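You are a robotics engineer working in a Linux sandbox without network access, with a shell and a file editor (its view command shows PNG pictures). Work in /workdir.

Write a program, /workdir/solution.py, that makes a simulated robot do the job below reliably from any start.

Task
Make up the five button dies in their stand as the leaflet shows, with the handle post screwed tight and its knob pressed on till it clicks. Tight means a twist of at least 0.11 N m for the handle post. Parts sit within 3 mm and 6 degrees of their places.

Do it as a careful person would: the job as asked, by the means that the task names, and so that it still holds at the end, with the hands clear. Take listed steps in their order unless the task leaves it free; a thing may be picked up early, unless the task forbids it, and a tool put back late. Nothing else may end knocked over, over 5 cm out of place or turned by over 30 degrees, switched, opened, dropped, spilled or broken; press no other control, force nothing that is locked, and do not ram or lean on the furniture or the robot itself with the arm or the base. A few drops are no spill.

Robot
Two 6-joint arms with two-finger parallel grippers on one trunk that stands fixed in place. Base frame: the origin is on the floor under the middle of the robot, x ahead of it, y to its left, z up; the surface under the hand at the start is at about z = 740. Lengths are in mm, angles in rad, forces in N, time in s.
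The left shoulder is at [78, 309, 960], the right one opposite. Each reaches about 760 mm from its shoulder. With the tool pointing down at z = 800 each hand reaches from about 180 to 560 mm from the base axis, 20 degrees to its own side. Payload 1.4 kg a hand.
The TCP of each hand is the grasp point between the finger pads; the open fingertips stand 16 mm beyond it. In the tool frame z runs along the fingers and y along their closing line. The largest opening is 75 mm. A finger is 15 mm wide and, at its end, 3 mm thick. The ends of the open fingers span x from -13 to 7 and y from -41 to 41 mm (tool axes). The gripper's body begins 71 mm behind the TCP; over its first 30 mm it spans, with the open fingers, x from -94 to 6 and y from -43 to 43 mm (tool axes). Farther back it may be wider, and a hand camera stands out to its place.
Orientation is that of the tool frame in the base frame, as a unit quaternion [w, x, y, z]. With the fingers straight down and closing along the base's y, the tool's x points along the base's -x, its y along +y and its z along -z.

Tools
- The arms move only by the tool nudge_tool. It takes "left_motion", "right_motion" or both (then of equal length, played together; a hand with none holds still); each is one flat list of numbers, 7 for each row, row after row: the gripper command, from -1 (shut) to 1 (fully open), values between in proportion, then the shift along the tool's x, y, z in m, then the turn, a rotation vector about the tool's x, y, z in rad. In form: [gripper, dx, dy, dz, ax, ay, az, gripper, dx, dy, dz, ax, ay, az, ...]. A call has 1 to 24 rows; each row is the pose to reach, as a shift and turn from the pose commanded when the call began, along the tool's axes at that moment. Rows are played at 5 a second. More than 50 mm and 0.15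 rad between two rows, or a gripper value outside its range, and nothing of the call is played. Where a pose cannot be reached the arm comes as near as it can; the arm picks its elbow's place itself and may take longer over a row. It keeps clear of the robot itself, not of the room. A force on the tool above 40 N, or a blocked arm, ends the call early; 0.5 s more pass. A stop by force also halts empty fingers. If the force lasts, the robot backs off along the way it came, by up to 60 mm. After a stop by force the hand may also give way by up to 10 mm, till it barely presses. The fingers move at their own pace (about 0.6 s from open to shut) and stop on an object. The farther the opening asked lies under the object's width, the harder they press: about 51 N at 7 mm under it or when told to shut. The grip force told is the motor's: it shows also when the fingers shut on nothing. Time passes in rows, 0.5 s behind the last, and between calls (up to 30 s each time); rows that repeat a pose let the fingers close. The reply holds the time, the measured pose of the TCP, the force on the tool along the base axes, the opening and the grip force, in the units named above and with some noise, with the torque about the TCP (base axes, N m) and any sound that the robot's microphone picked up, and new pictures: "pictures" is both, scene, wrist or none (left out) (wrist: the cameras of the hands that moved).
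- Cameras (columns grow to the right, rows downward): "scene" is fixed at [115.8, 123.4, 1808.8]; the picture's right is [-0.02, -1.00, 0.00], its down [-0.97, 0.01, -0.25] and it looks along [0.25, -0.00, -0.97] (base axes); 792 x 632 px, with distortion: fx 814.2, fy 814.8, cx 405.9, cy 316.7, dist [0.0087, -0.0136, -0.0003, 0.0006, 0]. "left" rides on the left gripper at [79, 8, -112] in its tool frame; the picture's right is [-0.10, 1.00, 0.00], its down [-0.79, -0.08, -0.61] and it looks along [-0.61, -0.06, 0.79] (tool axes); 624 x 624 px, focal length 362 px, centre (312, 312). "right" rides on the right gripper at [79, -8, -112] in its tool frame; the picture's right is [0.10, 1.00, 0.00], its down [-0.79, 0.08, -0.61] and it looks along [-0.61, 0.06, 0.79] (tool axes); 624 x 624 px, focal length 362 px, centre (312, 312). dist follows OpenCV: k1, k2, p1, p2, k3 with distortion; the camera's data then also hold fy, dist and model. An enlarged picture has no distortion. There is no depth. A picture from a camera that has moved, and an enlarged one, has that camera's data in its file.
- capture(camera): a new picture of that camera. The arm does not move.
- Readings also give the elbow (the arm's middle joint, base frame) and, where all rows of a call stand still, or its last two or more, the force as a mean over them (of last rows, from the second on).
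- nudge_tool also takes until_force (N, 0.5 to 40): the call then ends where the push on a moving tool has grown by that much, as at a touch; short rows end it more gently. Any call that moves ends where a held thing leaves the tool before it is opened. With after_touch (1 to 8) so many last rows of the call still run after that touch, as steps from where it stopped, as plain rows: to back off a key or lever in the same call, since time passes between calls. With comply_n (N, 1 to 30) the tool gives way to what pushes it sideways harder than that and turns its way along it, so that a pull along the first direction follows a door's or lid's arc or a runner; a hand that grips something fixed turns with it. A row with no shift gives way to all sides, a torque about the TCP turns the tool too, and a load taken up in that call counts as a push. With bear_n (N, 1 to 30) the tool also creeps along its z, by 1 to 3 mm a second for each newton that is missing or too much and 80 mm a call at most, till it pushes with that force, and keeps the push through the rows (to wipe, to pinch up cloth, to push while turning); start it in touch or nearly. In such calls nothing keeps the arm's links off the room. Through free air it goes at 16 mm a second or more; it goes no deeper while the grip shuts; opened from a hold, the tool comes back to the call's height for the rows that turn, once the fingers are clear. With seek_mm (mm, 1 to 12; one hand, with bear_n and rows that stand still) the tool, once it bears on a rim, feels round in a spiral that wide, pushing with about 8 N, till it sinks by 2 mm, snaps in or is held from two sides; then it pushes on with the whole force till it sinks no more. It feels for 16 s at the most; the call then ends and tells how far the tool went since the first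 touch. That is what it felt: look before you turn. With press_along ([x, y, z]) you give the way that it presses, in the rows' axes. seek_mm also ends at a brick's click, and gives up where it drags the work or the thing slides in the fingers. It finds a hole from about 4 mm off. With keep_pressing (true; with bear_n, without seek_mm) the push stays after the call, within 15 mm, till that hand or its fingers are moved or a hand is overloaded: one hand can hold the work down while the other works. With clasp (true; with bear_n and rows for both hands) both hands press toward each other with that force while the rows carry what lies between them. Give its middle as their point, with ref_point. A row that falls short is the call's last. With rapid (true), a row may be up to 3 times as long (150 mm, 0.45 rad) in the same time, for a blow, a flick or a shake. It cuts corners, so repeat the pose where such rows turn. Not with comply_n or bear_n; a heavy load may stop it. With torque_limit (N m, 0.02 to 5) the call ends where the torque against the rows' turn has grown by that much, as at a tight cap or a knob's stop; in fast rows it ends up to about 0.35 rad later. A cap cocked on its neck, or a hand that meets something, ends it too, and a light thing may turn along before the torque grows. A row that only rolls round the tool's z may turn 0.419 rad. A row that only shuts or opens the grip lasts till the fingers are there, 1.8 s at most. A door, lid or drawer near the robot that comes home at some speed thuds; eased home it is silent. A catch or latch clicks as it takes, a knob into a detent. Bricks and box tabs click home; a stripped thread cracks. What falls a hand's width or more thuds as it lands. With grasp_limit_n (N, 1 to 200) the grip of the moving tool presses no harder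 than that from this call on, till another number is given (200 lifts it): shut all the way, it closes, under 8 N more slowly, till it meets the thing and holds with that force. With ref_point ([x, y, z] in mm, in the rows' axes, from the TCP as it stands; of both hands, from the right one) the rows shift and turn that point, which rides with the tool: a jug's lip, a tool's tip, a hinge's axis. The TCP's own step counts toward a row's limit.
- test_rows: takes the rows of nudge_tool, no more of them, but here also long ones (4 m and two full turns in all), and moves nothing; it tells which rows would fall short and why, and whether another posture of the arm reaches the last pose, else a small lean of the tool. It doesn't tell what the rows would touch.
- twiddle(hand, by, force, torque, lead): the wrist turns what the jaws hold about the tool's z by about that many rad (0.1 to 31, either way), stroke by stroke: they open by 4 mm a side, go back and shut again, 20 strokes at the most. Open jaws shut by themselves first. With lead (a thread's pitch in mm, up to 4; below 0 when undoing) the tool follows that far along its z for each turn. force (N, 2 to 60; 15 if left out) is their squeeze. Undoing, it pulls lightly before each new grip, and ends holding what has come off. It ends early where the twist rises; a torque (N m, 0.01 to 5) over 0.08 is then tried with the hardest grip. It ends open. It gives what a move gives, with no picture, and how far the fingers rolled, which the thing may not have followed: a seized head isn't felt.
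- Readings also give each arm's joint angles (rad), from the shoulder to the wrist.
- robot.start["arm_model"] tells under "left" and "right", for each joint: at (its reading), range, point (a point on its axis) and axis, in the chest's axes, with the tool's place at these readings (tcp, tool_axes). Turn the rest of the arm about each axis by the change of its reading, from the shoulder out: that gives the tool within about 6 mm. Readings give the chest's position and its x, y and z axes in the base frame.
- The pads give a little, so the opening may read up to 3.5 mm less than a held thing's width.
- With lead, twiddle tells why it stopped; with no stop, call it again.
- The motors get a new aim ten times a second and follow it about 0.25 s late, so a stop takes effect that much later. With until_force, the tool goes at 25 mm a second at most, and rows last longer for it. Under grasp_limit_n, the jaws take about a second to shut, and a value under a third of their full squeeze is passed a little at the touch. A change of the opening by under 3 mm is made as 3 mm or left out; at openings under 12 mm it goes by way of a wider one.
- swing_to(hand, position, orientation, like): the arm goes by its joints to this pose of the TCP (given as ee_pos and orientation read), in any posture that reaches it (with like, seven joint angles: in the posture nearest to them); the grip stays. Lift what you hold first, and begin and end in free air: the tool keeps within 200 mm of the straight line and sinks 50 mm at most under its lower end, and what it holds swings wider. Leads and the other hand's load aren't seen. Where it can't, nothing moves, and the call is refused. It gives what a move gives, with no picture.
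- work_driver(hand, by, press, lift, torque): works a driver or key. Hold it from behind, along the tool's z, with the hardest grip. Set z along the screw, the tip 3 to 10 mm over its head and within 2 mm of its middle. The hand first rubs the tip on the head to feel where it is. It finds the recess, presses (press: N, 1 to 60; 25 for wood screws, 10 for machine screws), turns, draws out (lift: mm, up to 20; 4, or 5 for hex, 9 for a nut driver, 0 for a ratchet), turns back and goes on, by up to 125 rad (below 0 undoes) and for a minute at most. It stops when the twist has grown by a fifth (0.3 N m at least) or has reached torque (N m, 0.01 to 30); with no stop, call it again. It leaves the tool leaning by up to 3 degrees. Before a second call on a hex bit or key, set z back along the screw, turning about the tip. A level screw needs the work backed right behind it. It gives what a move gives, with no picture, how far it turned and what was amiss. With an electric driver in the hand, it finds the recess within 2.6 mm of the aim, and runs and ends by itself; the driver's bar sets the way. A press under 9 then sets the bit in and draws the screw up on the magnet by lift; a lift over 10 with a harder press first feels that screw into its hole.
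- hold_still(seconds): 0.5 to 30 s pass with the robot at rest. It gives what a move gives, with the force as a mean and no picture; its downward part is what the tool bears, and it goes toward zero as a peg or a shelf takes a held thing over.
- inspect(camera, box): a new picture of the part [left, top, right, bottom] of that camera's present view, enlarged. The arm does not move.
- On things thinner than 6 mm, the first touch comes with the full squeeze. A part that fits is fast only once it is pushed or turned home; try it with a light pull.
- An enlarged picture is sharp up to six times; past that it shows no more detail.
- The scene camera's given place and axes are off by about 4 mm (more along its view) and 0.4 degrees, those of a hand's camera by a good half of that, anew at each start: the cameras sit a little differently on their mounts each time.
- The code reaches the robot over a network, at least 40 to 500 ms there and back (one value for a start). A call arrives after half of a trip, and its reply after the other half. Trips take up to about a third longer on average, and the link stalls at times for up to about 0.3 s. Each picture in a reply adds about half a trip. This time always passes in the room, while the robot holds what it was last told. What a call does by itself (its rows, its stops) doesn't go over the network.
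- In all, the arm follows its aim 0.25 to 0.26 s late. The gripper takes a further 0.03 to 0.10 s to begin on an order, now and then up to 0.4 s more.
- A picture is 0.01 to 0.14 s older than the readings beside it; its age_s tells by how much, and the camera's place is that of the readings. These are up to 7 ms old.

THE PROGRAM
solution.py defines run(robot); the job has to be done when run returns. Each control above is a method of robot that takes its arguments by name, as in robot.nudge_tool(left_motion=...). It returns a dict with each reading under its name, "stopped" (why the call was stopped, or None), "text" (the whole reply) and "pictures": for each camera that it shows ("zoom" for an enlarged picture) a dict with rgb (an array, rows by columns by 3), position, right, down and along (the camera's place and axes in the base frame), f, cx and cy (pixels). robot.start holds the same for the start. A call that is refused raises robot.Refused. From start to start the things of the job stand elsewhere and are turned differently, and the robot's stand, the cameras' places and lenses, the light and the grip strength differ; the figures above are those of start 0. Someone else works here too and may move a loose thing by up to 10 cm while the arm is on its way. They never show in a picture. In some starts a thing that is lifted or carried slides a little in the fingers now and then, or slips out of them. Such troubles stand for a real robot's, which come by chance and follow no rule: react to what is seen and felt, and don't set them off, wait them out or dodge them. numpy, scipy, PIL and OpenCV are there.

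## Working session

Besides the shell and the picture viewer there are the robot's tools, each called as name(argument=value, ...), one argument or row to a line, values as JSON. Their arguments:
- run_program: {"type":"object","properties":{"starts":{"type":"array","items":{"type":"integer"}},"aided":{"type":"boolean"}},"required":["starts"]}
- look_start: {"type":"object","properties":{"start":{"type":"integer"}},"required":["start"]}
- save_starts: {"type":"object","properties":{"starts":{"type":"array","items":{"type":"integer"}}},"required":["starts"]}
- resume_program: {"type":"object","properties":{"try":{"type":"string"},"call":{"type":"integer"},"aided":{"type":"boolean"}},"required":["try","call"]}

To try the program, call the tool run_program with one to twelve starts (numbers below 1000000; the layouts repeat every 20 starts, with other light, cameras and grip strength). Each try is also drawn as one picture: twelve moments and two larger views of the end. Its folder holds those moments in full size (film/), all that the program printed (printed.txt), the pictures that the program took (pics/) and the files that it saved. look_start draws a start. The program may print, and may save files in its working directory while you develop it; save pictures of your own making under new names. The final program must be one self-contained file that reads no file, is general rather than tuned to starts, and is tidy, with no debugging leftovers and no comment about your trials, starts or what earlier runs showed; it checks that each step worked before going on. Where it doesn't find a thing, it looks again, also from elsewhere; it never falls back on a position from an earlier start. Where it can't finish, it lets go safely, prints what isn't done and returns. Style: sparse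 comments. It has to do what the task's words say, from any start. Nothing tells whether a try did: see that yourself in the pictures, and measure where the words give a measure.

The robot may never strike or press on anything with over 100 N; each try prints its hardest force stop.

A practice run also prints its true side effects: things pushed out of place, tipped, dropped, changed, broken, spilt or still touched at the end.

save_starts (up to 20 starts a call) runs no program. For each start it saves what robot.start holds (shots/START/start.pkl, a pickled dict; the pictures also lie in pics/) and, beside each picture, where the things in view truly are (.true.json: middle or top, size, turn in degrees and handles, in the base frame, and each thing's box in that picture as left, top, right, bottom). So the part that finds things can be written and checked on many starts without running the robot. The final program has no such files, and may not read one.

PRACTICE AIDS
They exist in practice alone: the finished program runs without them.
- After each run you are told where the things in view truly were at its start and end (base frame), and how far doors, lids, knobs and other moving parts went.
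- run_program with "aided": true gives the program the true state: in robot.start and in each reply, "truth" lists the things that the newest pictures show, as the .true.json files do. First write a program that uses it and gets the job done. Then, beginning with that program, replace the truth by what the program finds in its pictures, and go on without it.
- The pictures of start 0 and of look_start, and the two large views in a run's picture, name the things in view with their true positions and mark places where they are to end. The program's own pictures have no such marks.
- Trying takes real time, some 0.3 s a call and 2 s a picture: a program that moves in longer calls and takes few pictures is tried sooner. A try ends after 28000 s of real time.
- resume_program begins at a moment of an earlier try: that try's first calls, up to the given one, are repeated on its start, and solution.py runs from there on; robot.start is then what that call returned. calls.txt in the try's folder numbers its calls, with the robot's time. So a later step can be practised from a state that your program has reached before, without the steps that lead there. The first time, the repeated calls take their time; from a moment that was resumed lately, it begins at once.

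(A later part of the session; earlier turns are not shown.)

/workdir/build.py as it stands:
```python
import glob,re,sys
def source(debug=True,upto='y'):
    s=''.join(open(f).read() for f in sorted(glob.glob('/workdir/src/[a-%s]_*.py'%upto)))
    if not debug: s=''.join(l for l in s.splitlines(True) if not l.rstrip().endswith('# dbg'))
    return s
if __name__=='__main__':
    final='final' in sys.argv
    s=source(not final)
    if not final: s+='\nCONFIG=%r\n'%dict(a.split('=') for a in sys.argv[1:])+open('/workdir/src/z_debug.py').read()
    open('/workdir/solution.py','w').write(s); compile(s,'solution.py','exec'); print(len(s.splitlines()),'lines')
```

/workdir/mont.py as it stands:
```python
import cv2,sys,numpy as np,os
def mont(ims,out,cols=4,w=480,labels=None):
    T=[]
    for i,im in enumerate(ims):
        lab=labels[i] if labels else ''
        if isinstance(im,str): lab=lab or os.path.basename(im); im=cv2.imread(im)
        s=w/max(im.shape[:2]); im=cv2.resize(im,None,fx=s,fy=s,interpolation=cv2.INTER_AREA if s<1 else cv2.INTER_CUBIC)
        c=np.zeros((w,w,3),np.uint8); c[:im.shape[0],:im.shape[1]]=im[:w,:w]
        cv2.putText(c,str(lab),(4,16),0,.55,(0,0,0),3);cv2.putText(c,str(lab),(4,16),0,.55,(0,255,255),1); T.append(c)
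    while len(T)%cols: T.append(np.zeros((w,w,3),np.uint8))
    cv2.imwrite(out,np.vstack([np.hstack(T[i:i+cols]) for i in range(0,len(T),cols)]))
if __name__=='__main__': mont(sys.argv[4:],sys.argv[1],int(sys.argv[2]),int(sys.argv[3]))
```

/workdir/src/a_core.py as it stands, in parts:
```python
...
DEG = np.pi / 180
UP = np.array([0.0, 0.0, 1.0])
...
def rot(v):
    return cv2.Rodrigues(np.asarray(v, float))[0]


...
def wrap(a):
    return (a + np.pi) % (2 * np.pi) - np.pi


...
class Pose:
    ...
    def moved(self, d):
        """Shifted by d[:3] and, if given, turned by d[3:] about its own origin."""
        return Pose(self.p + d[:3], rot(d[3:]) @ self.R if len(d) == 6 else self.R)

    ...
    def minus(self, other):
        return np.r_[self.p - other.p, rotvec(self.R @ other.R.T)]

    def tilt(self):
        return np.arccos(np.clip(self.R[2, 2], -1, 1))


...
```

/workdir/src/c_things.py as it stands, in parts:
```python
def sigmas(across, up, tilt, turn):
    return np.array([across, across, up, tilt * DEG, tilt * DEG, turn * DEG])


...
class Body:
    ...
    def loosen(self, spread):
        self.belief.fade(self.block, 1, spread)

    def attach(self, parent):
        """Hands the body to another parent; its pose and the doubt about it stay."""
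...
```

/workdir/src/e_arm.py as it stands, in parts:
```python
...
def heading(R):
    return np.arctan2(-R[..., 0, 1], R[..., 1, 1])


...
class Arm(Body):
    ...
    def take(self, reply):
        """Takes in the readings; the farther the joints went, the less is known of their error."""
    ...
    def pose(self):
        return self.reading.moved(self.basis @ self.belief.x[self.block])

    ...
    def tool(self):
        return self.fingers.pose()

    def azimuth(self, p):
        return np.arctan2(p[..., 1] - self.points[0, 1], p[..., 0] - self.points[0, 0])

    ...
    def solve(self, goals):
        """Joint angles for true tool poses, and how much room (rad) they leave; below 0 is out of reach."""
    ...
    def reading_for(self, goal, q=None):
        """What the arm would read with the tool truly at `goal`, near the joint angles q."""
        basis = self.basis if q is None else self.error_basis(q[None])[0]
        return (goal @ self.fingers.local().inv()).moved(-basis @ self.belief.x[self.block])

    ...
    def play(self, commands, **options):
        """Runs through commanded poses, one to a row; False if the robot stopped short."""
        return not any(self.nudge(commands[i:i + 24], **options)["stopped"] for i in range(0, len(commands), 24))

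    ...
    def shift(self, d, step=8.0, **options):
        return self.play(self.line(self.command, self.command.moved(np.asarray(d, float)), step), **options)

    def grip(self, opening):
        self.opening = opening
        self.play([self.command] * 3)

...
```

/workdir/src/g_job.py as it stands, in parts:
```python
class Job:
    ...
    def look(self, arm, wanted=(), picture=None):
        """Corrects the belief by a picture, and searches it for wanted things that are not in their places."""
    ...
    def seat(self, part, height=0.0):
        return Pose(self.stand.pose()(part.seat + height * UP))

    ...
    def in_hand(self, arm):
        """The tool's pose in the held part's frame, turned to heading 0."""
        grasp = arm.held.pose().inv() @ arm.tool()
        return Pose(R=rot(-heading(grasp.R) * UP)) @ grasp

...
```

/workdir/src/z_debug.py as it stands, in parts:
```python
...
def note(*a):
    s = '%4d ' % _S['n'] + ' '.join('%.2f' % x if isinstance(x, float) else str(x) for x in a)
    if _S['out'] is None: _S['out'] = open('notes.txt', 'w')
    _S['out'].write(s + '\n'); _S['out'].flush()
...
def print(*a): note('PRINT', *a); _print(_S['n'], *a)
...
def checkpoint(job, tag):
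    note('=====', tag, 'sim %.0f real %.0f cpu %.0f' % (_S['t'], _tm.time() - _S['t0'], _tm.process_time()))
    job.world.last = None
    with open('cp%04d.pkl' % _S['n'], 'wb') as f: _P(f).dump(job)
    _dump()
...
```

View /workdir/runs/009_start0/film.png

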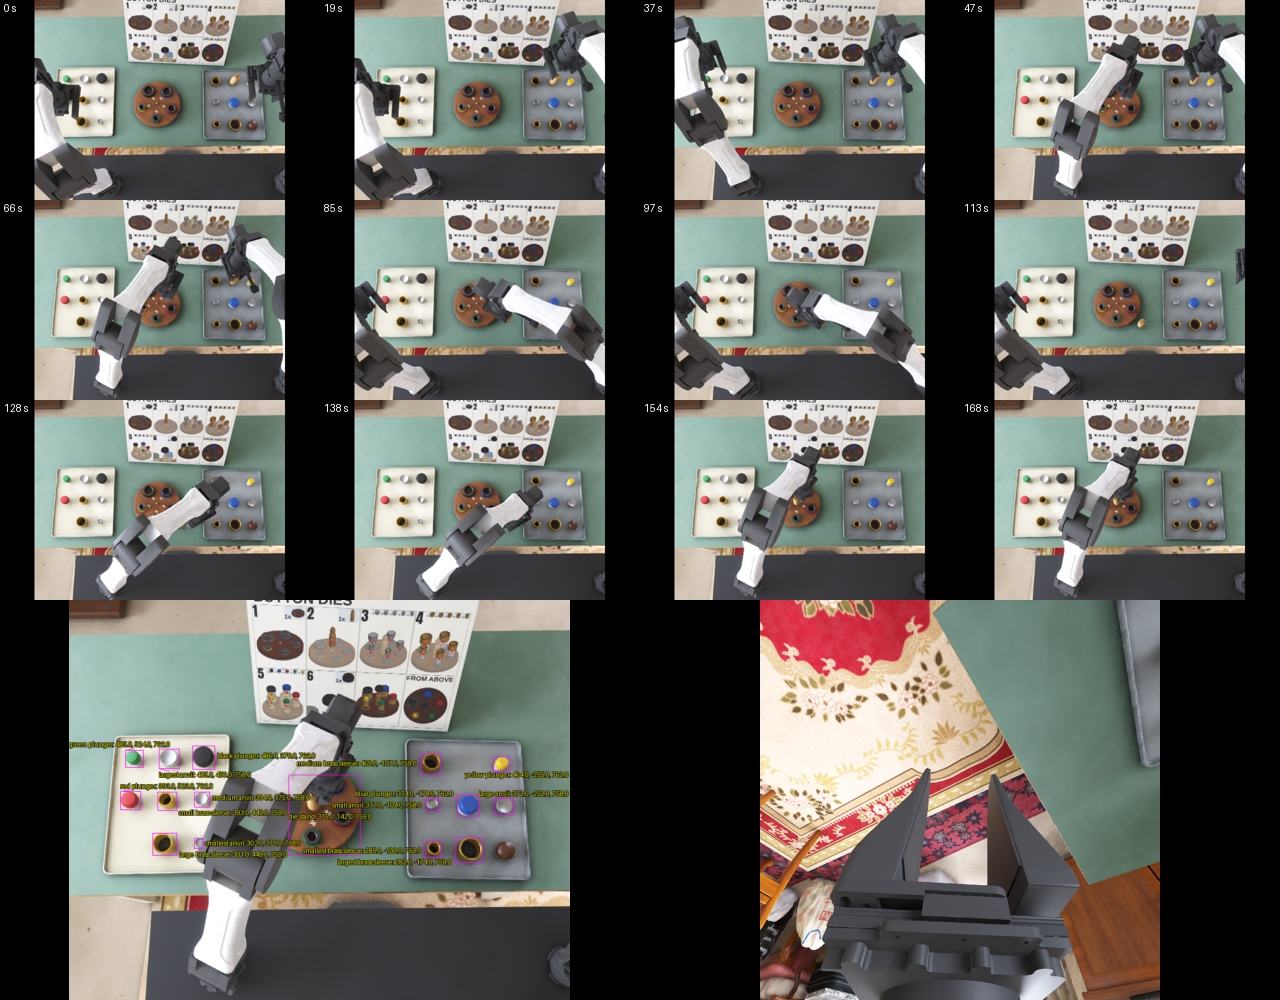

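View /workdir/runs/009_start0/o0056_left.jpg

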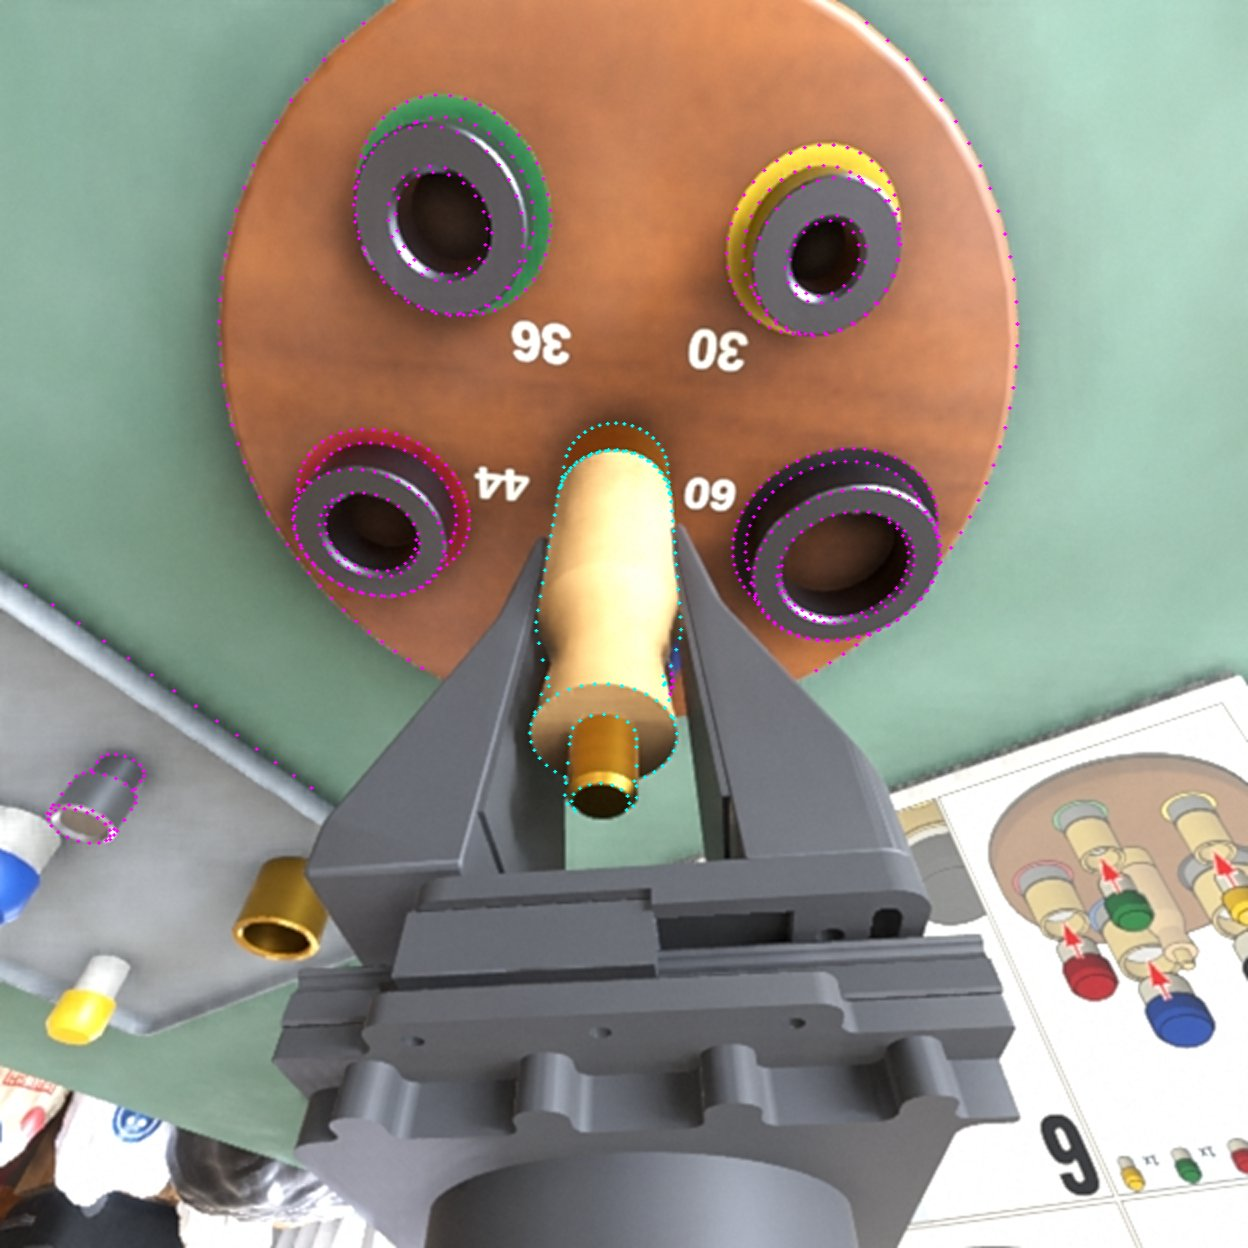

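```bash
cd /workdir && cat > lg.py <<'E'
import pickle,sys,numpy as np
np.set_printoptions(suppress=True,linewidth=250,precision=2)
run=sys.argv[1]; a,b=(int(sys.argv[2]),int(sys.argv[3])) if len(sys.argv)>2 else (0,9999)
import glob
run=glob.glob('/workdir/runs/%03d_*'%int(run))[0]
for l in pickle.load(open(run+'/log.pkl','rb')):
    if l[0]=='call' and a<=l[1]<=b:
        _,n,k,args,r=l
        side='left' if ('left_motion' in args or args.get('hand')=='left') else 'right'
        if k=='hold_still': side=sys.argv[4] if len(sys.argv)>4 else 'left'
        rows=np.reshape(args.get(side+'_motion',np.zeros(7)),(-1,7))
        o={x:y for x,y in args.items() if 'motion' not in x}
        if side+'_ee_pos' in r:
            print(n,k[:5],side[0],'t%.1f'%r['time_s'],len(rows),'g%.2f'%rows[-1,0],rows[-1,1:4]*1000,rows[-1,4:],o,'->',np.array(r[side+'_ee_pos']),'F',np.array(r[side+'_wrist_force']),'T',np.array(r[side+'_torque']),r[side+'_finger_gap'],r[side+'_gripper_force'],r['stopped'] or '')
        else: print(n,k,o)
E
python3 lg.py 9 17 56; python3 mont.py v/a.png 2 800 runs/009_start0/o0028_right.jpg runs/009_start0/o0031_right.jpg runs/009_start0/o0041_left.jpg runs/009_start0/o0021_right.jpg
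```

```text
17 nudge r t59.1 10 g0.17 [ 0.44 -3.58 13.97] [0. 0. 0.] {'until_force': 25} -> [ 467.3 -173.4  873.6] F [-0.4 -0.4  0.3] T [-0.02  0.04 -0.04] 43.9 0.1 
18 nudge r t60.1 1 g0.17 [0. 0. 0.] [0. 0. 0.] {'pictures': 'wrist'} -> [ 467.2 -173.4  873.6] F [0.2 0.5 0.3] T [0.   0.04 0.01] 43.9 0.0 
19 nudge r t66.1 23 g0.17 [ 3.34 -4.57 78.46] [ 0.01 -0.   -0.  ] {'until_force': 20} -> [ 468.1 -177.   795.7] F [-8.4 -1.   2. ] T [ 0.03  0.01 -0.03] 43.9 0.0 
20 nudge r t67.8 3 g-1.00 [0. 0. 0.] [0. 0. 0.] {} -> [ 468.1 -177.2  795.2] F [-0.1  0.   0.5] T [ 0.   -0.01 -0.01] 24.4 51.2 
21 nudge r t68.8 1 g-1.00 [0. 0. 0.] [0. 0. 0.] {'pictures': 'wrist'} -> [ 468.1 -177.2  795.2] F [-1.  -0.4  1.3] T [-0.02  0.    0.  ] 24.4 51.3 
22 nudge l t75.1 24 g1.00 [200.24 261.13 -49.78] [ 0.01 -0.01 -1.06] {} -> [306.7 462.5 950.7] F [5.5 3.5 1.5] T [ 0.06 -0.07 -0.05] 75.0 0.1 
23 nudge l t76.8 4 g1.00 [ 6.18 29.36  2.84] [ 0.   0.  -0.1] {} -> [284.3 484.  950.3] F [0.9 1.  0.3] T [-0.01  0.03  0.02] 75.0 0.1 
24 nudge l t79.6 10 g1.00 [-0.25 -3.57 13.98] [-0.  0. -0.] {'until_force': 25} -> [286.8 481.7 938.2] F [0.5 1.1 2.5] T [ 0.    0.03 -0.04] 75.0 0.0 
25 nudge r t85.3 24 g-1.00 [105.35 251.98 -61.5 ] [-0.03 -0.   -0.7 ] {} -> [298.   35.3 844.4] F [ 5.8  7.  -0.6] T [-0.04  0.07 -0.03] 24.4 50.9 
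26 nudge r t87.4 6 g-1.00 [ 3.93 32.04 30.31] [-0.   -0.   -0.08] {} -> [269.2  52.5 820. ] F [-3.9 -6.4  0.2] T [-0.01  0.03  0.01] 24.4 50.7 
27 nudge r t90.2 10 g-1.00 [ 0.72 -3.44 14.  ] [-0. -0. -0.] {'until_force': 25} -> [272.   52.7 806.2] F [-0.6  1.   0.5] T [-0.04  0.06  0.01] 24.4 51.3 
28 nudge r t91.3 1 g-1.00 [0. 0. 0.] [-0.  0. -0.] {'pictures': 'wrist'} -> [271.9  52.6 806.3] F [ 0.5 -0.3 -0.6] T [-0.04  0.05 -0.05] 24.4 50.6 
29 nudge r t94.1 7 g-1.00 [-12.03   1.85 -15.14] [-0.02 -0.01  0.02] {} -> [277.7  63.3 821.9] F [-0.8 -0.3 -0.2] T [-0.01 -0.03  0.01] 24.4 51.0 
30 nudge r t96.9 10 g-1.00 [ 0.78 -3.66 13.94] [ 0.  0. -0.] {'until_force': 25} -> [281.   60.3 808.7] F [0.6 0.3 0.4] T [0.   0.   0.04] 24.4 50.6 
31 nudge r t98.0 1 g-1.00 [0. 0. 0.] [-0.  0. -0.] {'pictures': 'wrist'} -> [281.   60.3 808.7] F [ 0.   0.6 -0.1] T [ 0.    0.   -0.02] 24.4 50.9 
32 nudge r t102.5 16 g-1.00 [ 0.83 -3.07 20.88] [ 0.01  0.   -0.  ] {'until_force': 20} -> [282.3  59.3 795.8] F [-0.7 -1.3  3.9] T [-0.02  0.07 -0.01] 24.4 50.8 
33 nudge r t104.2 3 g0.01 [0. 0. 0.] [0. 0. 0.] {} -> [281.5  57.4 790.9] F [-0.5 -0.9  1.8] T [-0.09  0.04 -0.02] 38.4 0.1 
34 nudge r t107.2 11 g0.01 [ -3.8    0.5  -79.91] [0. 0. 0.] {} -> [282.7  57.8 859.2] F [-0.4 -0.8 -1.6] T [0.06 0.   0.02] 38.4 0.1 
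35 nudge r t113.5 24 g0.01 [ 254.16 -299.18  -79.74] [0.05 0.   1.06] {} -> [ 409.6 -314.6  928.7] F [-2.   1.2 -1.6] T [ 0.02 -0.11 -0.01] 38.4 0.0 
36 nudge r t117.3 15 g0.01 [ 116.38 -179.24  -24.62] [ 0.03 -0.    0.66] {} -> [ 286.8 -491.7  949.5] F [ 0.7 -1.2  0.1] T [ 0.01  0.   -0.02] 38.4 0.1 
37 nudge r t120.2 10 g0.01 [ 0.59 -3.47 13.99] [ 0. -0. -0.] {'until_force': 25} -> [ 285.2 -494.5  937.6] F [ 1.3 -0.8  3.2] T [0.05 0.06 0.01] 38.4 0.0 
38 nudge l t125.9 24 g0.17 [ 180.8  -302.81   37.01] [-0.01  0.01  1.37] {} -> [343.3 135.6 902.3] F [-5.8  4.9 -1.2] T [-0.01 -0.07 -0.06] 43.9 0.1 
39 nudge l t128.3 8 g0.17 [  -7.36 -109.6    21.17] [-0.    0.01  0.37] {} -> [285.5  43.9 884. ] F [-0.2 -0.6  1.9] T [0.07 0.02 0.03] 43.9 0.0 
40 nudge l t131.2 10 g0.17 [-0.88 -3.14 14.06] [-0.  0. -0.] {'until_force': 25} -> [282.4  41.9 869.9] F [-0.2 -0.2 -0.1] T [ 0.04  0.03 -0.03] 43.9 0.1 
41 nudge l t132.2 1 g0.17 [0. 0. 0.] [-0.  0. -0.] {'pictures': 'wrist'} -> [282.4  42.  869.9] F [0.1 0.5 1.7] T [0.03 0.01 0.01] 43.9 0.0 
42 nudge l t138.2 23 g0.17 [-0.41  7.33 77.22] [ 0.    0.   -0.01] {'until_force': 20} -> [285.7  43.2 793.1] F [-0.5 -0.4  0.7] T [0.   0.03 0.04] 43.9 0.1 
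43 nudge l t139.8 3 g-1.00 [0. 0. 0.] [0. 0. 0.] {} -> [286.   43.7 791.9] F [-0.7 -0.4  0.5] T [-0.01 -0.04  0.05] 24.4 51.3 
44 nudge l t140.9 1 g-1.00 [0. 0. 0.] [0. 0. 0.] {'pictures': 'wrist'} -> [286.   43.7 791.9] F [-2.5  0.2  0.3] T [ 0.   -0.01  0.02] 24.4 51.0 
45 nudge l t146.1 19 g-1.00 [ 40.53 130.82 -64.3 ] [ 0.02 -0.02 -0.52] {} -> [379.  146.5 852.3] F [-1.1 -0.4  0. ] T [0.03 0.01 0.01] 24.4 51.3 
46 nudge l t149.0 10 g-1.00 [-0.37 -3.06 14.1 ] [ 0.  0. -0.] {'until_force': 25} -> [377.7 145.  839.9] F [-0.3  0.4 -0.1] T [ 0.03  0.01 -0.01] 24.4 51.2 
47 nudge l t150.0 1 g-1.00 [0. 0. 0.] [-0.  0. -0.] {'pictures': 'wrist'} -> [377.6 145.  839.9] F [0.  0.7 0.7] T [-0.01 -0.01 -0.04] 24.4 51.1 
48 nudge l t152.8 7 g-1.00 [-0.22 -3.83  9.77] [ 0.  0. -0.] {} -> [374.4 141.1 829.2] F [-2.1  1.4 -0.7] T [0.05 0.   0.  ] 24.4 50.1 
49 nudge l t153.9 1 g-1.00 [0. 0. 0.] [-0.  0. -0.] {'pictures': 'wrist'} -> [374.5 141.1 829.2] F [-0.6 -0.3 -0.9] T [0.03 0.04 0.01] 24.4 50.5 
50 nudge l t156.8 8 g-1.00 [  1.12   6.72 -23.42] [-0.   -0.    0.01] {} -> [378.8 146.3 850.1] F [ 0.7  0.  -0.2] T [-0.01  0.03  0.02] 24.4 51.2 
51 nudge l t159.6 10 g-1.00 [-0.39 -3.09 14.09] [-0. -0. -0.] {'until_force': 25} -> [376.8 145.  839.2] F [ 1.4 -0.4  0.5] T [ 0.03  0.06 -0.02] 24.4 50.7 
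52 nudge l t160.7 1 g-1.00 [0. 0. 0.] [-0.  0. -0.] {'pictures': 'wrist'} -> [376.7 145.  839.1] F [ 0.3  0.1 -0.3] T [ 0.    0.03 -0.01] 24.4 51.4 
53 nudge l t163.4 7 g-1.00 [-0.97 -3.32  9.01] [ 0.  0. -0.] {} -> [376.1 140.8 829.8] F [-1.1 -0.1  0. ] T [ 0.03  0.06 -0.05] 24.4 51.1 
54 nudge l t164.5 1 g-1.00 [0. 0. 0.] [ 0.  0. -0.] {'pictures': 'wrist'} -> [376.1 140.9 829.9] F [-1.  -0.5 -0.1] T [ 0.02  0.04 -0.05] 24.4 51.7 
55 nudge l t167.0 6 g-1.00 [-0.17  0.27  8.68] [-0.  0. -0.] {'until_force': 25} -> [376.  140.9 821.5] F [ 0.8  0.3 -0.3] T [-0.01  0.05 -0.03] 24.4 51.1 
56 nudge l t168.0 1 g-1.00 [0. 0. 0.] [-0.  0. -0.] {'pictures': 'wrist'} -> [375.9 141.  821.7] F [0.2 1.  0. ] T [ 0.    0.01 -0.02] 24.4 50.8 
```

View /workdir/v/a.png

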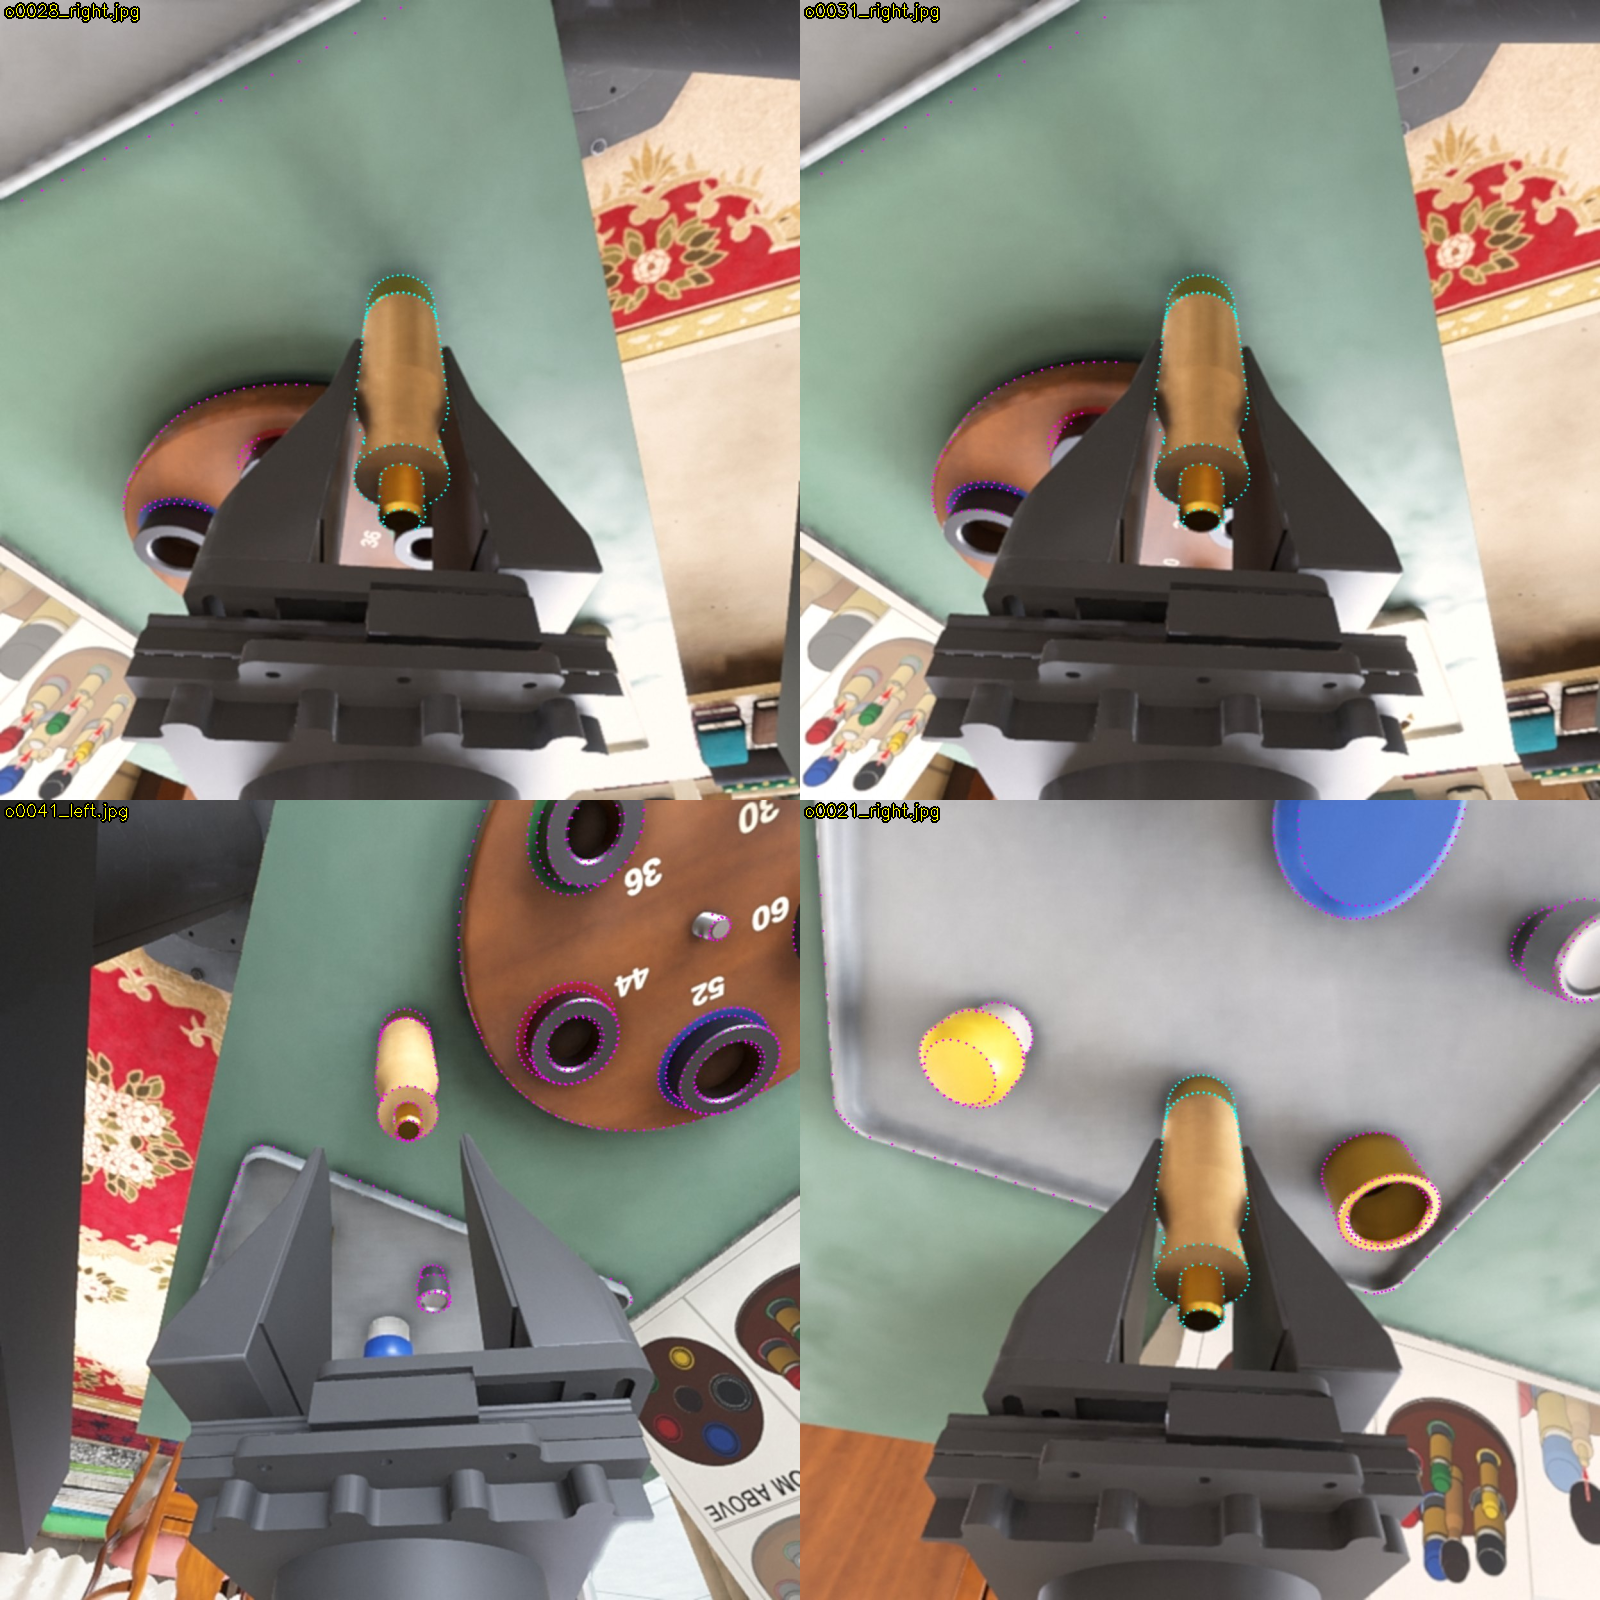

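```bash
cd /workdir && cat > e1.py <<'E'
def experiment(job):
    arm=job.arms[0]; part=arm.held; R=job.robot
    def rep(tag):
        note(tag,'post',part.pose().p-job.seat(part).p,'tilt',part.pose().tilt()/DEG,'stand',job.stand.pose().p,heading(job.stand.pose().R@np.diag([-1,1,-1]))/DEG,'F',arm.force,'T',arm.torque,'gap',arm.gap,'lag',arm.command.minus(arm.reading)[:3])
    for i in range(3):
        arm.shift(-3*UP,1.5,until_force=25); rep('down')
    job.look(arm); rep('seen')
    for i in range(6):
        part.attach(job.stand)
        part.loosen(sigmas(.5,2,1,0))
        r=arm.take(R.twiddle(hand='left',by=3.14,force=15,torque=0.13,lead=1.25))
        arm.command=arm.reading; arm.opening=arm.gap
        job.stand.loosen(sigmas(3,0,0,3))
        rep('twiddled')
        job.look(arm); rep('seen')
    checkpoint(job,'x')
E
python3 build.py cp=009_start0/cp0056.pkl exp=e1.py
```

```text
1381 lines
```

resume_program(
  try="009_start0",
  call=56,
)

```text
start 0: the program ran to its end; ended at 312 s after 16 calls; force stops 0; side effects: none; picture: runs/010_start0/film.png
truly, at the start (base frame, mm): die stand middle [375.0, 142.0, 759.0], turned -130.0 degrees; smallest anvil middle [302.0, 375.0, 758.0], turned -90.0 degrees; smallest brass sleeve middle [285.0, -100.0, 759.0], turned -92.0 degrees; yellow plunger middle [464.0, -255.0, 762.0], turned -92.0 degrees; small anvil middle [377.0, -104.0, 758.0], turned -92.0 degrees; small brass sleeve middle [393.0, 449.0, 759.0], turned -90.0 degrees; green plunger middle [485.0, 524.0, 762.0], turned -90.0 degrees; medium anvil middle [394.0, 375.0, 758.0], turned -90.0 degrees; medium brass sleeve middle [469.0, -107.0, 759.0], turned -92.0 degrees; red plunger middle [393.0, 523.0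, 762.0], turned -90.0 degrees; large anvil middle [372.0, -252.0, 758.0], turned -92.0 degrees; large brass sleeve middle [301.0, 449.0, 759.0], turned -90.0 degrees; blue plunger middle [374.0, -178.0, 762.0], turned -92.0 degrees; largest anvil middle [485.0, 450.0, 758.0], turned -90.0 degrees; largest brass sleeve middle [282.0, -174.0, 759.0], turned -92.0 degrees; black plunger middle [486.0, 376.0, 762.0], turned -90.0 degrees
truly, at the end (base frame, mm): die stand middle [375.0, 142.0, 759.0], turned -130.0 degrees; smallest anvil middle [302.0, 375.0, 758.0], turned -90.0 degrees; smallest brass sleeve middle [285.0, -100.0, 759.0], turned -92.0 degrees; yellow plunger middle [464.0, -255.0, 762.0], turned -92.0 degrees; small anvil middle [377.0, -104.0, 758.0], turned -92.0 degrees; small brass sleeve middle [393.0, 449.0, 759.0], turned -90.0 degrees; green plunger middle [485.0, 524.0, 762.0], turned -90.0 degrees; medium anvil middle [394.0, 375.0, 758.0], turned -90.0 degrees; medium brass sleeve middle [469.0, -107.0, 759.0], turned -92.0 degrees; red plunger middle [393.0, 523.0, 762.0], turned -90.0 degrees; large anvil middle [372.0, -252.0, 758.0], turned -92.0 degrees; large brass sleeve middle [301.0, 449.0, 759.0], turned -90.0 degrees; blue plunger middle [374.0, -178.0, 762.0], turned -92.0 degrees; largest anvil middle [485.0, 450.0, 758.0], turned -90.0 degrees; largest brass sleeve middle [282.0, -174.0, 759.0], turned -92.0 degrees; black plunger middle [486.0, 376.0, 762.0], turned -90.0 degrees
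```

```bash
cd /workdir && ls runs; cat runs/010*/notes.txt | cut -c1-500; python3 lg.py 10; tail -30 runs/010*/calls.txt | cut -c1-200
```

```text
002_start1
003_start0
004_start0
005_start0
006_start0
006_start1
006_start11
007_start0
007_start11
008_start0
009_start0
010_start0
  57 down post [ 0.57 -0.02  5.78] tilt 0.28 stand [366.23 141.3  740.04] 31.82 F [ 0.1 -0.2 -0.1] T [ 0.01  0.09 -0.03] gap 24.40 lag [-0.25 -1.3  -3.18]
  58 down post [1.19 0.68 4.69] tilt 0.28 stand [366.23 141.3  740.04] 31.82 F [ 3.7 -1.3  1.4] T [-0.1  -0.02  0.07] gap 24.20 lag [-0.85 -2.   -5.08]
  59 down post [0.39 0.1  4.48] tilt 0.24 stand [366.23 141.3  740.04] 31.82 F [-0.4  0.6  4.5] T [-0.06 -0.05 -0.02] gap 24.20 lag [-0.15 -1.4  -7.88]
  60 look left stand:81 tray:82/0.1 post:78 a3:65 [-0.1 -0.   0.3] [ 0.  0. -0.]
  60 seen post [0.2  0.23 4.76] tilt 0.25 stand [366.23 141.29 740.04] 31.83 F [-0.2  0.7  3.2] T [-0.02 -0.01  0.01] gap 24.20 lag [-0.15 -1.5  -7.88]
  61    text twiddle fingers rolled: 1.78 | strokes: 4
  61 twiddled post [0.2  0.23 4.76] tilt 0.25 stand [366.23 141.29 740.04] 31.83 F [ 1.1 -0.1  0.5] T [-0.01  0.01  0.01] gap 74.50 lag [0. 0. 0.]
  62 look left stand:84 post:80 [-0.7 -2.1  2.6] [-0.2  0.  -0. ]
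  62 seen post [0.29 0.33 5.29] tilt 0.09 stand [366.45 141.81 740.04] 31.84 F [ 0.2 -0.6 -0.5] T [-0.02 -0.02 -0.03] gap 74.50 lag [0. 0. 0.]
  63    text twiddle fingers rolled: 0.052 | strokes: 3 | stopped: the arm has no room for the strokes
  63 twiddled post [0.29 0.33 5.29] tilt 0.09 stand [366.45 141.81 740.04] 31.84 F [ 1.8 -0.7  0.1] T [-0.05  0.04  0.01] gap 24.80 lag [0. 0. 0.]
  64 look left stand:84 tray:87/0.1 post:83 [ 0.  -0.2  0. ] [-0.  -0.   0.1]
  64 seen post [0.38 0.26 5.5 ] tilt 0.12 stand [366.44 141.34 740.04] 31.91 F [2.1 0.8 0.1] T [-0.07  0.04  0.04] gap 25.30 lag [ 0.  -0.1  0. ]
  65    text twiddle fingers rolled: 0.035 | strokes: 2 | stopped: the grip shut on nothing
  65 twiddled post [0.38 0.26 5.5 ] tilt 0.12 stand [366.44 141.34 740.04] 31.91 F [ 0.1 -0.2 -0.4] T [0. 0. 0.] gap 0.00 lag [0. 0. 0.]
  66 look left stand:83 tray:86/0.1 post:81 [ 0.  -0.3  0.1] [-0. -0. -0.]
  66 seen post [0.22 0.25 5.03] tilt 0.06 stand [366.71 141.59 740.04] 31.96 F [ 0.2 -0.4 -0.1] T [0.02 0.   0.02] gap 0.00 lag [0. 0. 0.]
  67    text twiddle fingers rolled: 0.0 | strokes: 0 | stopped: the jaws are shut, and hold nothing
  67 twiddled post [0.22 0.25 5.03] tilt 0.06 stand [366.71 141.59 740.04] 31.96 F [0.3 0.1 0. ] T [-0.01 -0.02  0.03] gap 0.00 lag [0. 0. 0.]
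  68 look left stand:83 tray:86/0.1 post:82 [ 0.  -0.1  0. ] [ 0. -0.  0.]
  68 seen post [0.18 0.23 4.97] tilt 0.07 stand [366.72 141.53 740.04] 31.99 F [-0.4  0.  -0.1] T [ 0.01 -0.02  0.02] gap 0.00 lag [0. 0. 0.]
  69    text twiddle fingers rolled: 0.0 | strokes: 0 | stopped: the jaws are shut, and hold nothing
  69 twiddled post [0.18 0.23 4.97] tilt 0.07 stand [366.72 141.53 740.04] 31.99 F [ 0.   0.7 -0.6] T [0.01 0.01 0.  ] gap 0.00 lag [0. 0. 0.]
  70 look left stand:84 tray:85/0.1 post:81 [-0.  -0.1 -0. ] [ 0. -0. -0.]
  70 seen post [0.17 0.23 4.97] tilt 0.08 stand [366.73 141.48 740.04] 31.97 F [ 0.5 -0.4  0.1] T [-0.03 -0.02 -0.03] gap 0.00 lag [0. 0. 0.]
  71    text twiddle fingers rolled: 0.0 | strokes: 0 | stopped: the jaws are shut, and hold nothing
  71 twiddled post [0.17 0.23 4.97] tilt 0.08 stand [366.73 141.48 740.04] 31.97 F [ 0.3 -0.2 -0.5] T [-0.02  0.02  0.01] gap 0.00 lag [0. 0. 0.]
  72 look left stand:84 tray:87/0.1 post:81 [ 0. -0. -0.] [ 0. -0.  0.]
  72 seen post [0.18 0.23 4.98] tilt 0.08 stand [366.73 141.46 740.04] 31.99 F [ 0.1 -1.  -0.9] T [-0.02 -0.01 -0.02] gap 0.00 lag [0. 0. 0.]
  72 ===== x sim 312 real 242 cpu 4
  72 END sim 312 real 242 cpu 4
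57 nudge l t169.7 3 g-1.00 [-0.06  0.09  3.  ] [-0.  0. -0.] {'until_force': 25} -> [376.  141.3 820.2] F [ 0.1 -0.2 -0.1] T [ 0.01  0.09 -0.03] 24.4 51.3 
58 nudge l t171.1 3 g-1.00 [-0.06  0.09  3.  ] [-0.  0. -0.] {'until_force': 25} -> [376.6 142.  819.1] F [ 3.7 -1.3  1.4] T [-0.1  -0.02  0.07] 24.2 50.7 
59 nudge l t172.6 3 g-1.00 [-0.06  0.09  3.  ] [-0.  0. -0.] {'until_force': 25} -> [375.9 141.4 818.9] F [-0.4  0.6  4.5] T [-0.06 -0.05 -0.02] 24.2 50.9 
60 nudge l t173.6 1 g-1.00 [0. 0. 0.] [ 0.  0. -0.] {'pictures': 'wrist'} -> [375.9 141.5 818.9] F [-0.2  0.7  3.2] T [-0.02 -0.01  0.01] 24.2 51.1 
61 twidd l t237.1 1 g0.00 [0. 0. 0.] [0. 0. 0.] {'hand': 'left', 'by': 3.14, 'force': 15, 'torque': 0.13, 'lead': 1.25} -> [372.1 142.1 805.6] F [ 1.1 -0.1  0.5] T [-0.01  0.01  0.01] 74.5 0.1 
62 nudge l t238.2 1 g0.99 [0. 0. 0.] [0. 0. 0.] {'pictures': 'wrist'} -> [372.1 142.1 805.6] F [ 0.2 -0.6 -0.5] T [-0.02 -0.02 -0.03] 74.5 0.1 
63 twidd l t266.5 1 g0.00 [0. 0. 0.] [0. 0. 0.] {'hand': 'left', 'by': 3.14, 'force': 15, 'torque': 0.13, 'lead': 1.25} -> [367.4 139.4 803.5] F [ 1.8 -0.7  0.1] T [-0.05  0.04  0.01] 24.8 13.7 the arm has no room for the strokes
64 nudge l t268.1 1 g-0.34 [0. 0. 0.] [0. 0. 0.] {'pictures': 'wrist'} -> [367.4 139.5 803.5] F [2.1 0.8 0.1] T [-0.07  0.04  0.04] 25.3 3.9 
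65 twidd l t298.9 1 g0.00 [0. 0. 0.] [0. 0. 0.] {'hand': 'left', 'by': 3.14, 'force': 15, 'torque': 0.13, 'lead': 1.25} -> [356.6 134.9 798.6] F [ 0.1 -0.2 -0.4] T [0. 0. 0.] 0.0 0.1 the grip shut on nothing
66 nudge l t300.0 1 g-1.00 [0. 0. 0.] [0. 0. 0.] {'pictures': 'wrist'} -> [356.6 134.9 798.6] F [ 0.2 -0.4 -0.1] T [0.02 0.   0.02] 0.0 0.0 
67 twidd l t303.0 1 g0.00 [0. 0. 0.] [0. 0. 0.] {'hand': 'left', 'by': 3.14, 'force': 15, 'torque': 0.13, 'lead': 1.25} -> [356.6 134.9 798.6] F [0.3 0.1 0. ] T [-0.01 -0.02  0.03] 0.0 0.1 the jaws are shut, and hold nothing
68 nudge l t304.1 1 g-1.00 [0. 0. 0.] [0. 0. 0.] {'pictures': 'wrist'} -> [356.6 134.9 798.6] F [-0.4  0.  -0.1] T [ 0.01 -0.02  0.02] 0.0 0.0 
69 twidd l t307.1 1 g0.00 [0. 0. 0.] [0. 0. 0.] {'hand': 'left', 'by': 3.14, 'force': 15, 'torque': 0.13, 'lead': 1.25} -> [356.6 134.9 798.6] F [ 0.   0.7 -0.6] T [0.01 0.01 0.  ] 0.0 0.1 the jaws are shut, and hold nothing
70 nudge l t308.1 1 g-1.00 [0. 0. 0.] [0. 0. 0.] {'pictures': 'wrist'} -> [356.6 134.9 798.6] F [ 0.5 -0.4  0.1] T [-0.03 -0.02 -0.03] 0.0 0.0 
71 twidd l t311.0 1 g0.00 [0. 0. 0.] [0. 0. 0.] {'hand': 'left', 'by': 3.14, 'force': 15, 'torque': 0.13, 'lead': 1.25} -> [356.6 134.9 798.6] F [ 0.3 -0.2 -0.5] T [-0.02  0.02  0.01] 0.0 0.0 the jaws are shut, and hold nothing
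72 nudge l t312.1 1 g-1.00 [0. 0. 0.] [0. 0. 0.] {'pictures': 'wrist'} -> [356.6 134.9 798.6] F [ 0.1 -1.  -0.9] T [-0.02 -0.01 -0.02] 0.0 0.0 
43 139.8 s nudge_tool
44 140.9 s nudge_tool
45 146.1 s nudge_tool
46 149.0 s nudge_tool
47 150.0 s nudge_tool
48 152.8 s nudge_tool
49 153.9 s nudge_tool
50 156.8 s nudge_tool
51 159.6 s nudge_tool
52 160.7 s nudge_tool
53 163.4 s nudge_tool
54 164.5 s nudge_tool
55 167.0 s nudge_tool
56 168.0 s nudge_tool
57 169.7 s nudge_tool
58 171.1 s nudge_tool
59 172.6 s nudge_tool
60 173.6 s nudge_tool
61 237.1 s twiddle
62 238.2 s nudge_tool
63 266.5 s twiddle
64 268.1 s nudge_tool
65 298.9 s twiddle
66 300.0 s nudge_tool
67 303.0 s twiddle
68 304.1 s nudge_tool
69 307.1 s twiddle
70 308.1 s nudge_tool
71 311.0 s twiddle
72 312.1 s nudge_tool
```

```bash
cd /workdir && cat > e1.py <<'E'
def experiment(job):
    arm=job.arms[0]; part=arm.held; R=job.robot; stand=job.stand
    def rep(tag):
        note(tag,'post',part.pose().p-job.seat(part).p,'tilt',part.pose().tilt()/DEG,'stand',stand.pose().p,heading(stand.pose().R@np.diag([-1,1,-1]))/DEG,'F',arm.force,'T',arm.torque,'gap',arm.gap,'lag',arm.command.minus(arm.reading), 'roll',arm.q[5])
    arm.shift(-7*UP,1.5,until_force=25); rep('down')
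    job.look(arm); rep('seen')
    def turn(grasp,y0,y1,z,step,press,**o):
        n=int(abs(y1-y0)/step)+1
        goals=[Pose(job.seat(part,z).p,rot(y*UP))@grasp for y in np.linspace(y0,y1,n+1)[1:]]
        q,room=arm.solve(goals)
        note('room',room.min())
        return arm.play([arm.reading_for(g,qq).moved(arm.LAG-press*UP) for g,qq in zip(goals,q)],**o)
    mid=arm.azimuth(stand.pose().p)
    ideal=job.planner.grasp(part,0)
    for k in range(9):
        h=(part.pose().p-job.seat(part).p)[2]
        if k:
            turn(ideal,heading(arm.tool().R),mid+1.6,h,0.13,0); 
            arm.grip(0); stand.loosen(sigmas(1,0,0,1)); job.look(arm); rep('gripped')
            part.attach(arm); arm.held,part.behind_fingers=part,False
        grasp=job.in_hand(arm); note('grasp',grasp.p,grasp.R[:,2])
        y=mid+wrap(heading(arm.tool().R)-mid)
        ends=np.linspace(y,mid-1.6,5)
        for a,b in zip(ends,ends[1:]):
            turn(grasp,a,b,h,0.08,3,torque_limit=0.3)
            rep('turned')
            if arm.stopped: break
        part.attach(stand); part.loosen(sigmas(.5,2,1,0)); stand.loosen(sigmas(2,0,0,3))
        job.look(arm); rep('seen')
        arm.grip(46); arm.held,part.behind_fingers=None,True
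        checkpoint(job,'x')
E
python3 build.py cp=009_start0/cp0056.pkl exp=e1.py
```

```text
1381 lines
```

resume_program(
  try="009_start0",
  call=56,
)

```text
start 0: the program ran to its end; ended at 380 s after 87 calls; force stops 0; side effects: none; picture: runs/011_start0/film.png
truly, at the start (base frame, mm): die stand middle [375.0, 142.0, 759.0], turned -130.0 degrees; smallest anvil middle [302.0, 375.0, 758.0], turned -90.0 degrees; smallest brass sleeve middle [285.0, -100.0, 759.0], turned -92.0 degrees; yellow plunger middle [464.0, -255.0, 762.0], turned -92.0 degrees; small anvil middle [377.0, -104.0, 758.0], turned -92.0 degrees; small brass sleeve middle [393.0, 449.0, 759.0], turned -90.0 degrees; green plunger middle [485.0, 524.0, 762.0], turned -90.0 degrees; medium anvil middle [394.0, 375.0, 758.0], turned -90.0 degrees; medium brass sleeve middle [469.0, -107.0, 759.0], turned -92.0 degrees; red plunger middle [393.0, 523.0, 762.0], turned -90.0 degrees; large anvil middle [372.0, -252.0, 758.0], turned -92.0 degrees; large brass sleeve middle [301.0, 449.0, 759.0], turned -90.0 degrees; blue plunger middle [374.0, -178.0, 762.0], turned -92.0 degrees; largest anvil middle [485.0, 450.0, 758.0], turned -90.0 degrees; largest brass sleeve middle [282.0, -174.0, 759.0], turned -92.0 degrees; black plunger middle [486.0, 376.0, 762.0], turned -90.0 degrees
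truly, at the end (base frame, mm): die stand middle [374.0, 142.0, 759.0], turned -130.0 degrees; smallest anvil middle [302.0, 375.0, 758.0], turned -90.0 degrees; smallest brass sleeve middle [285.0, -100.0, 759.0], turned -92.0 degrees; yellow plunger middle [464.0, -255.0, 762.0], turned -92.0 degrees; small anvil middle [377.0, -104.0, 758.0], turned -92.0 degrees; small brass sleeve middle [393.0, 449.0, 759.0], turned -90.0 degrees; green plunger middle [485.0, 524.0, 762.0], turned -90.0 degrees; medium anvil middle [394.0, 375.0, 758.0], turned -90.0 degrees; medium brass sleeve middle [469.0, -107.0, 759.0], turned -92.0 degrees; red plunger middle [393.0, 523.0, 762.0], turned -90.0 degrees; large anvil middle [372.0, -252.0, 758.0], turned -92.0 degrees; large brass sleeve middle [301.0, 449.0, 759.0], turned -90.0 degrees; blue plunger middle [374.0, -178.0, 762.0], turned -92.0 degrees; largest anvil middle [485.0, 450.0, 758.0], turned -90.0 degrees; largest brass sleeve middle [282.0, -174.0, 759.0], turned -92.0 degrees; black plunger middle [486.0, 376.0, 762.0], turned -90.0 degrees
```

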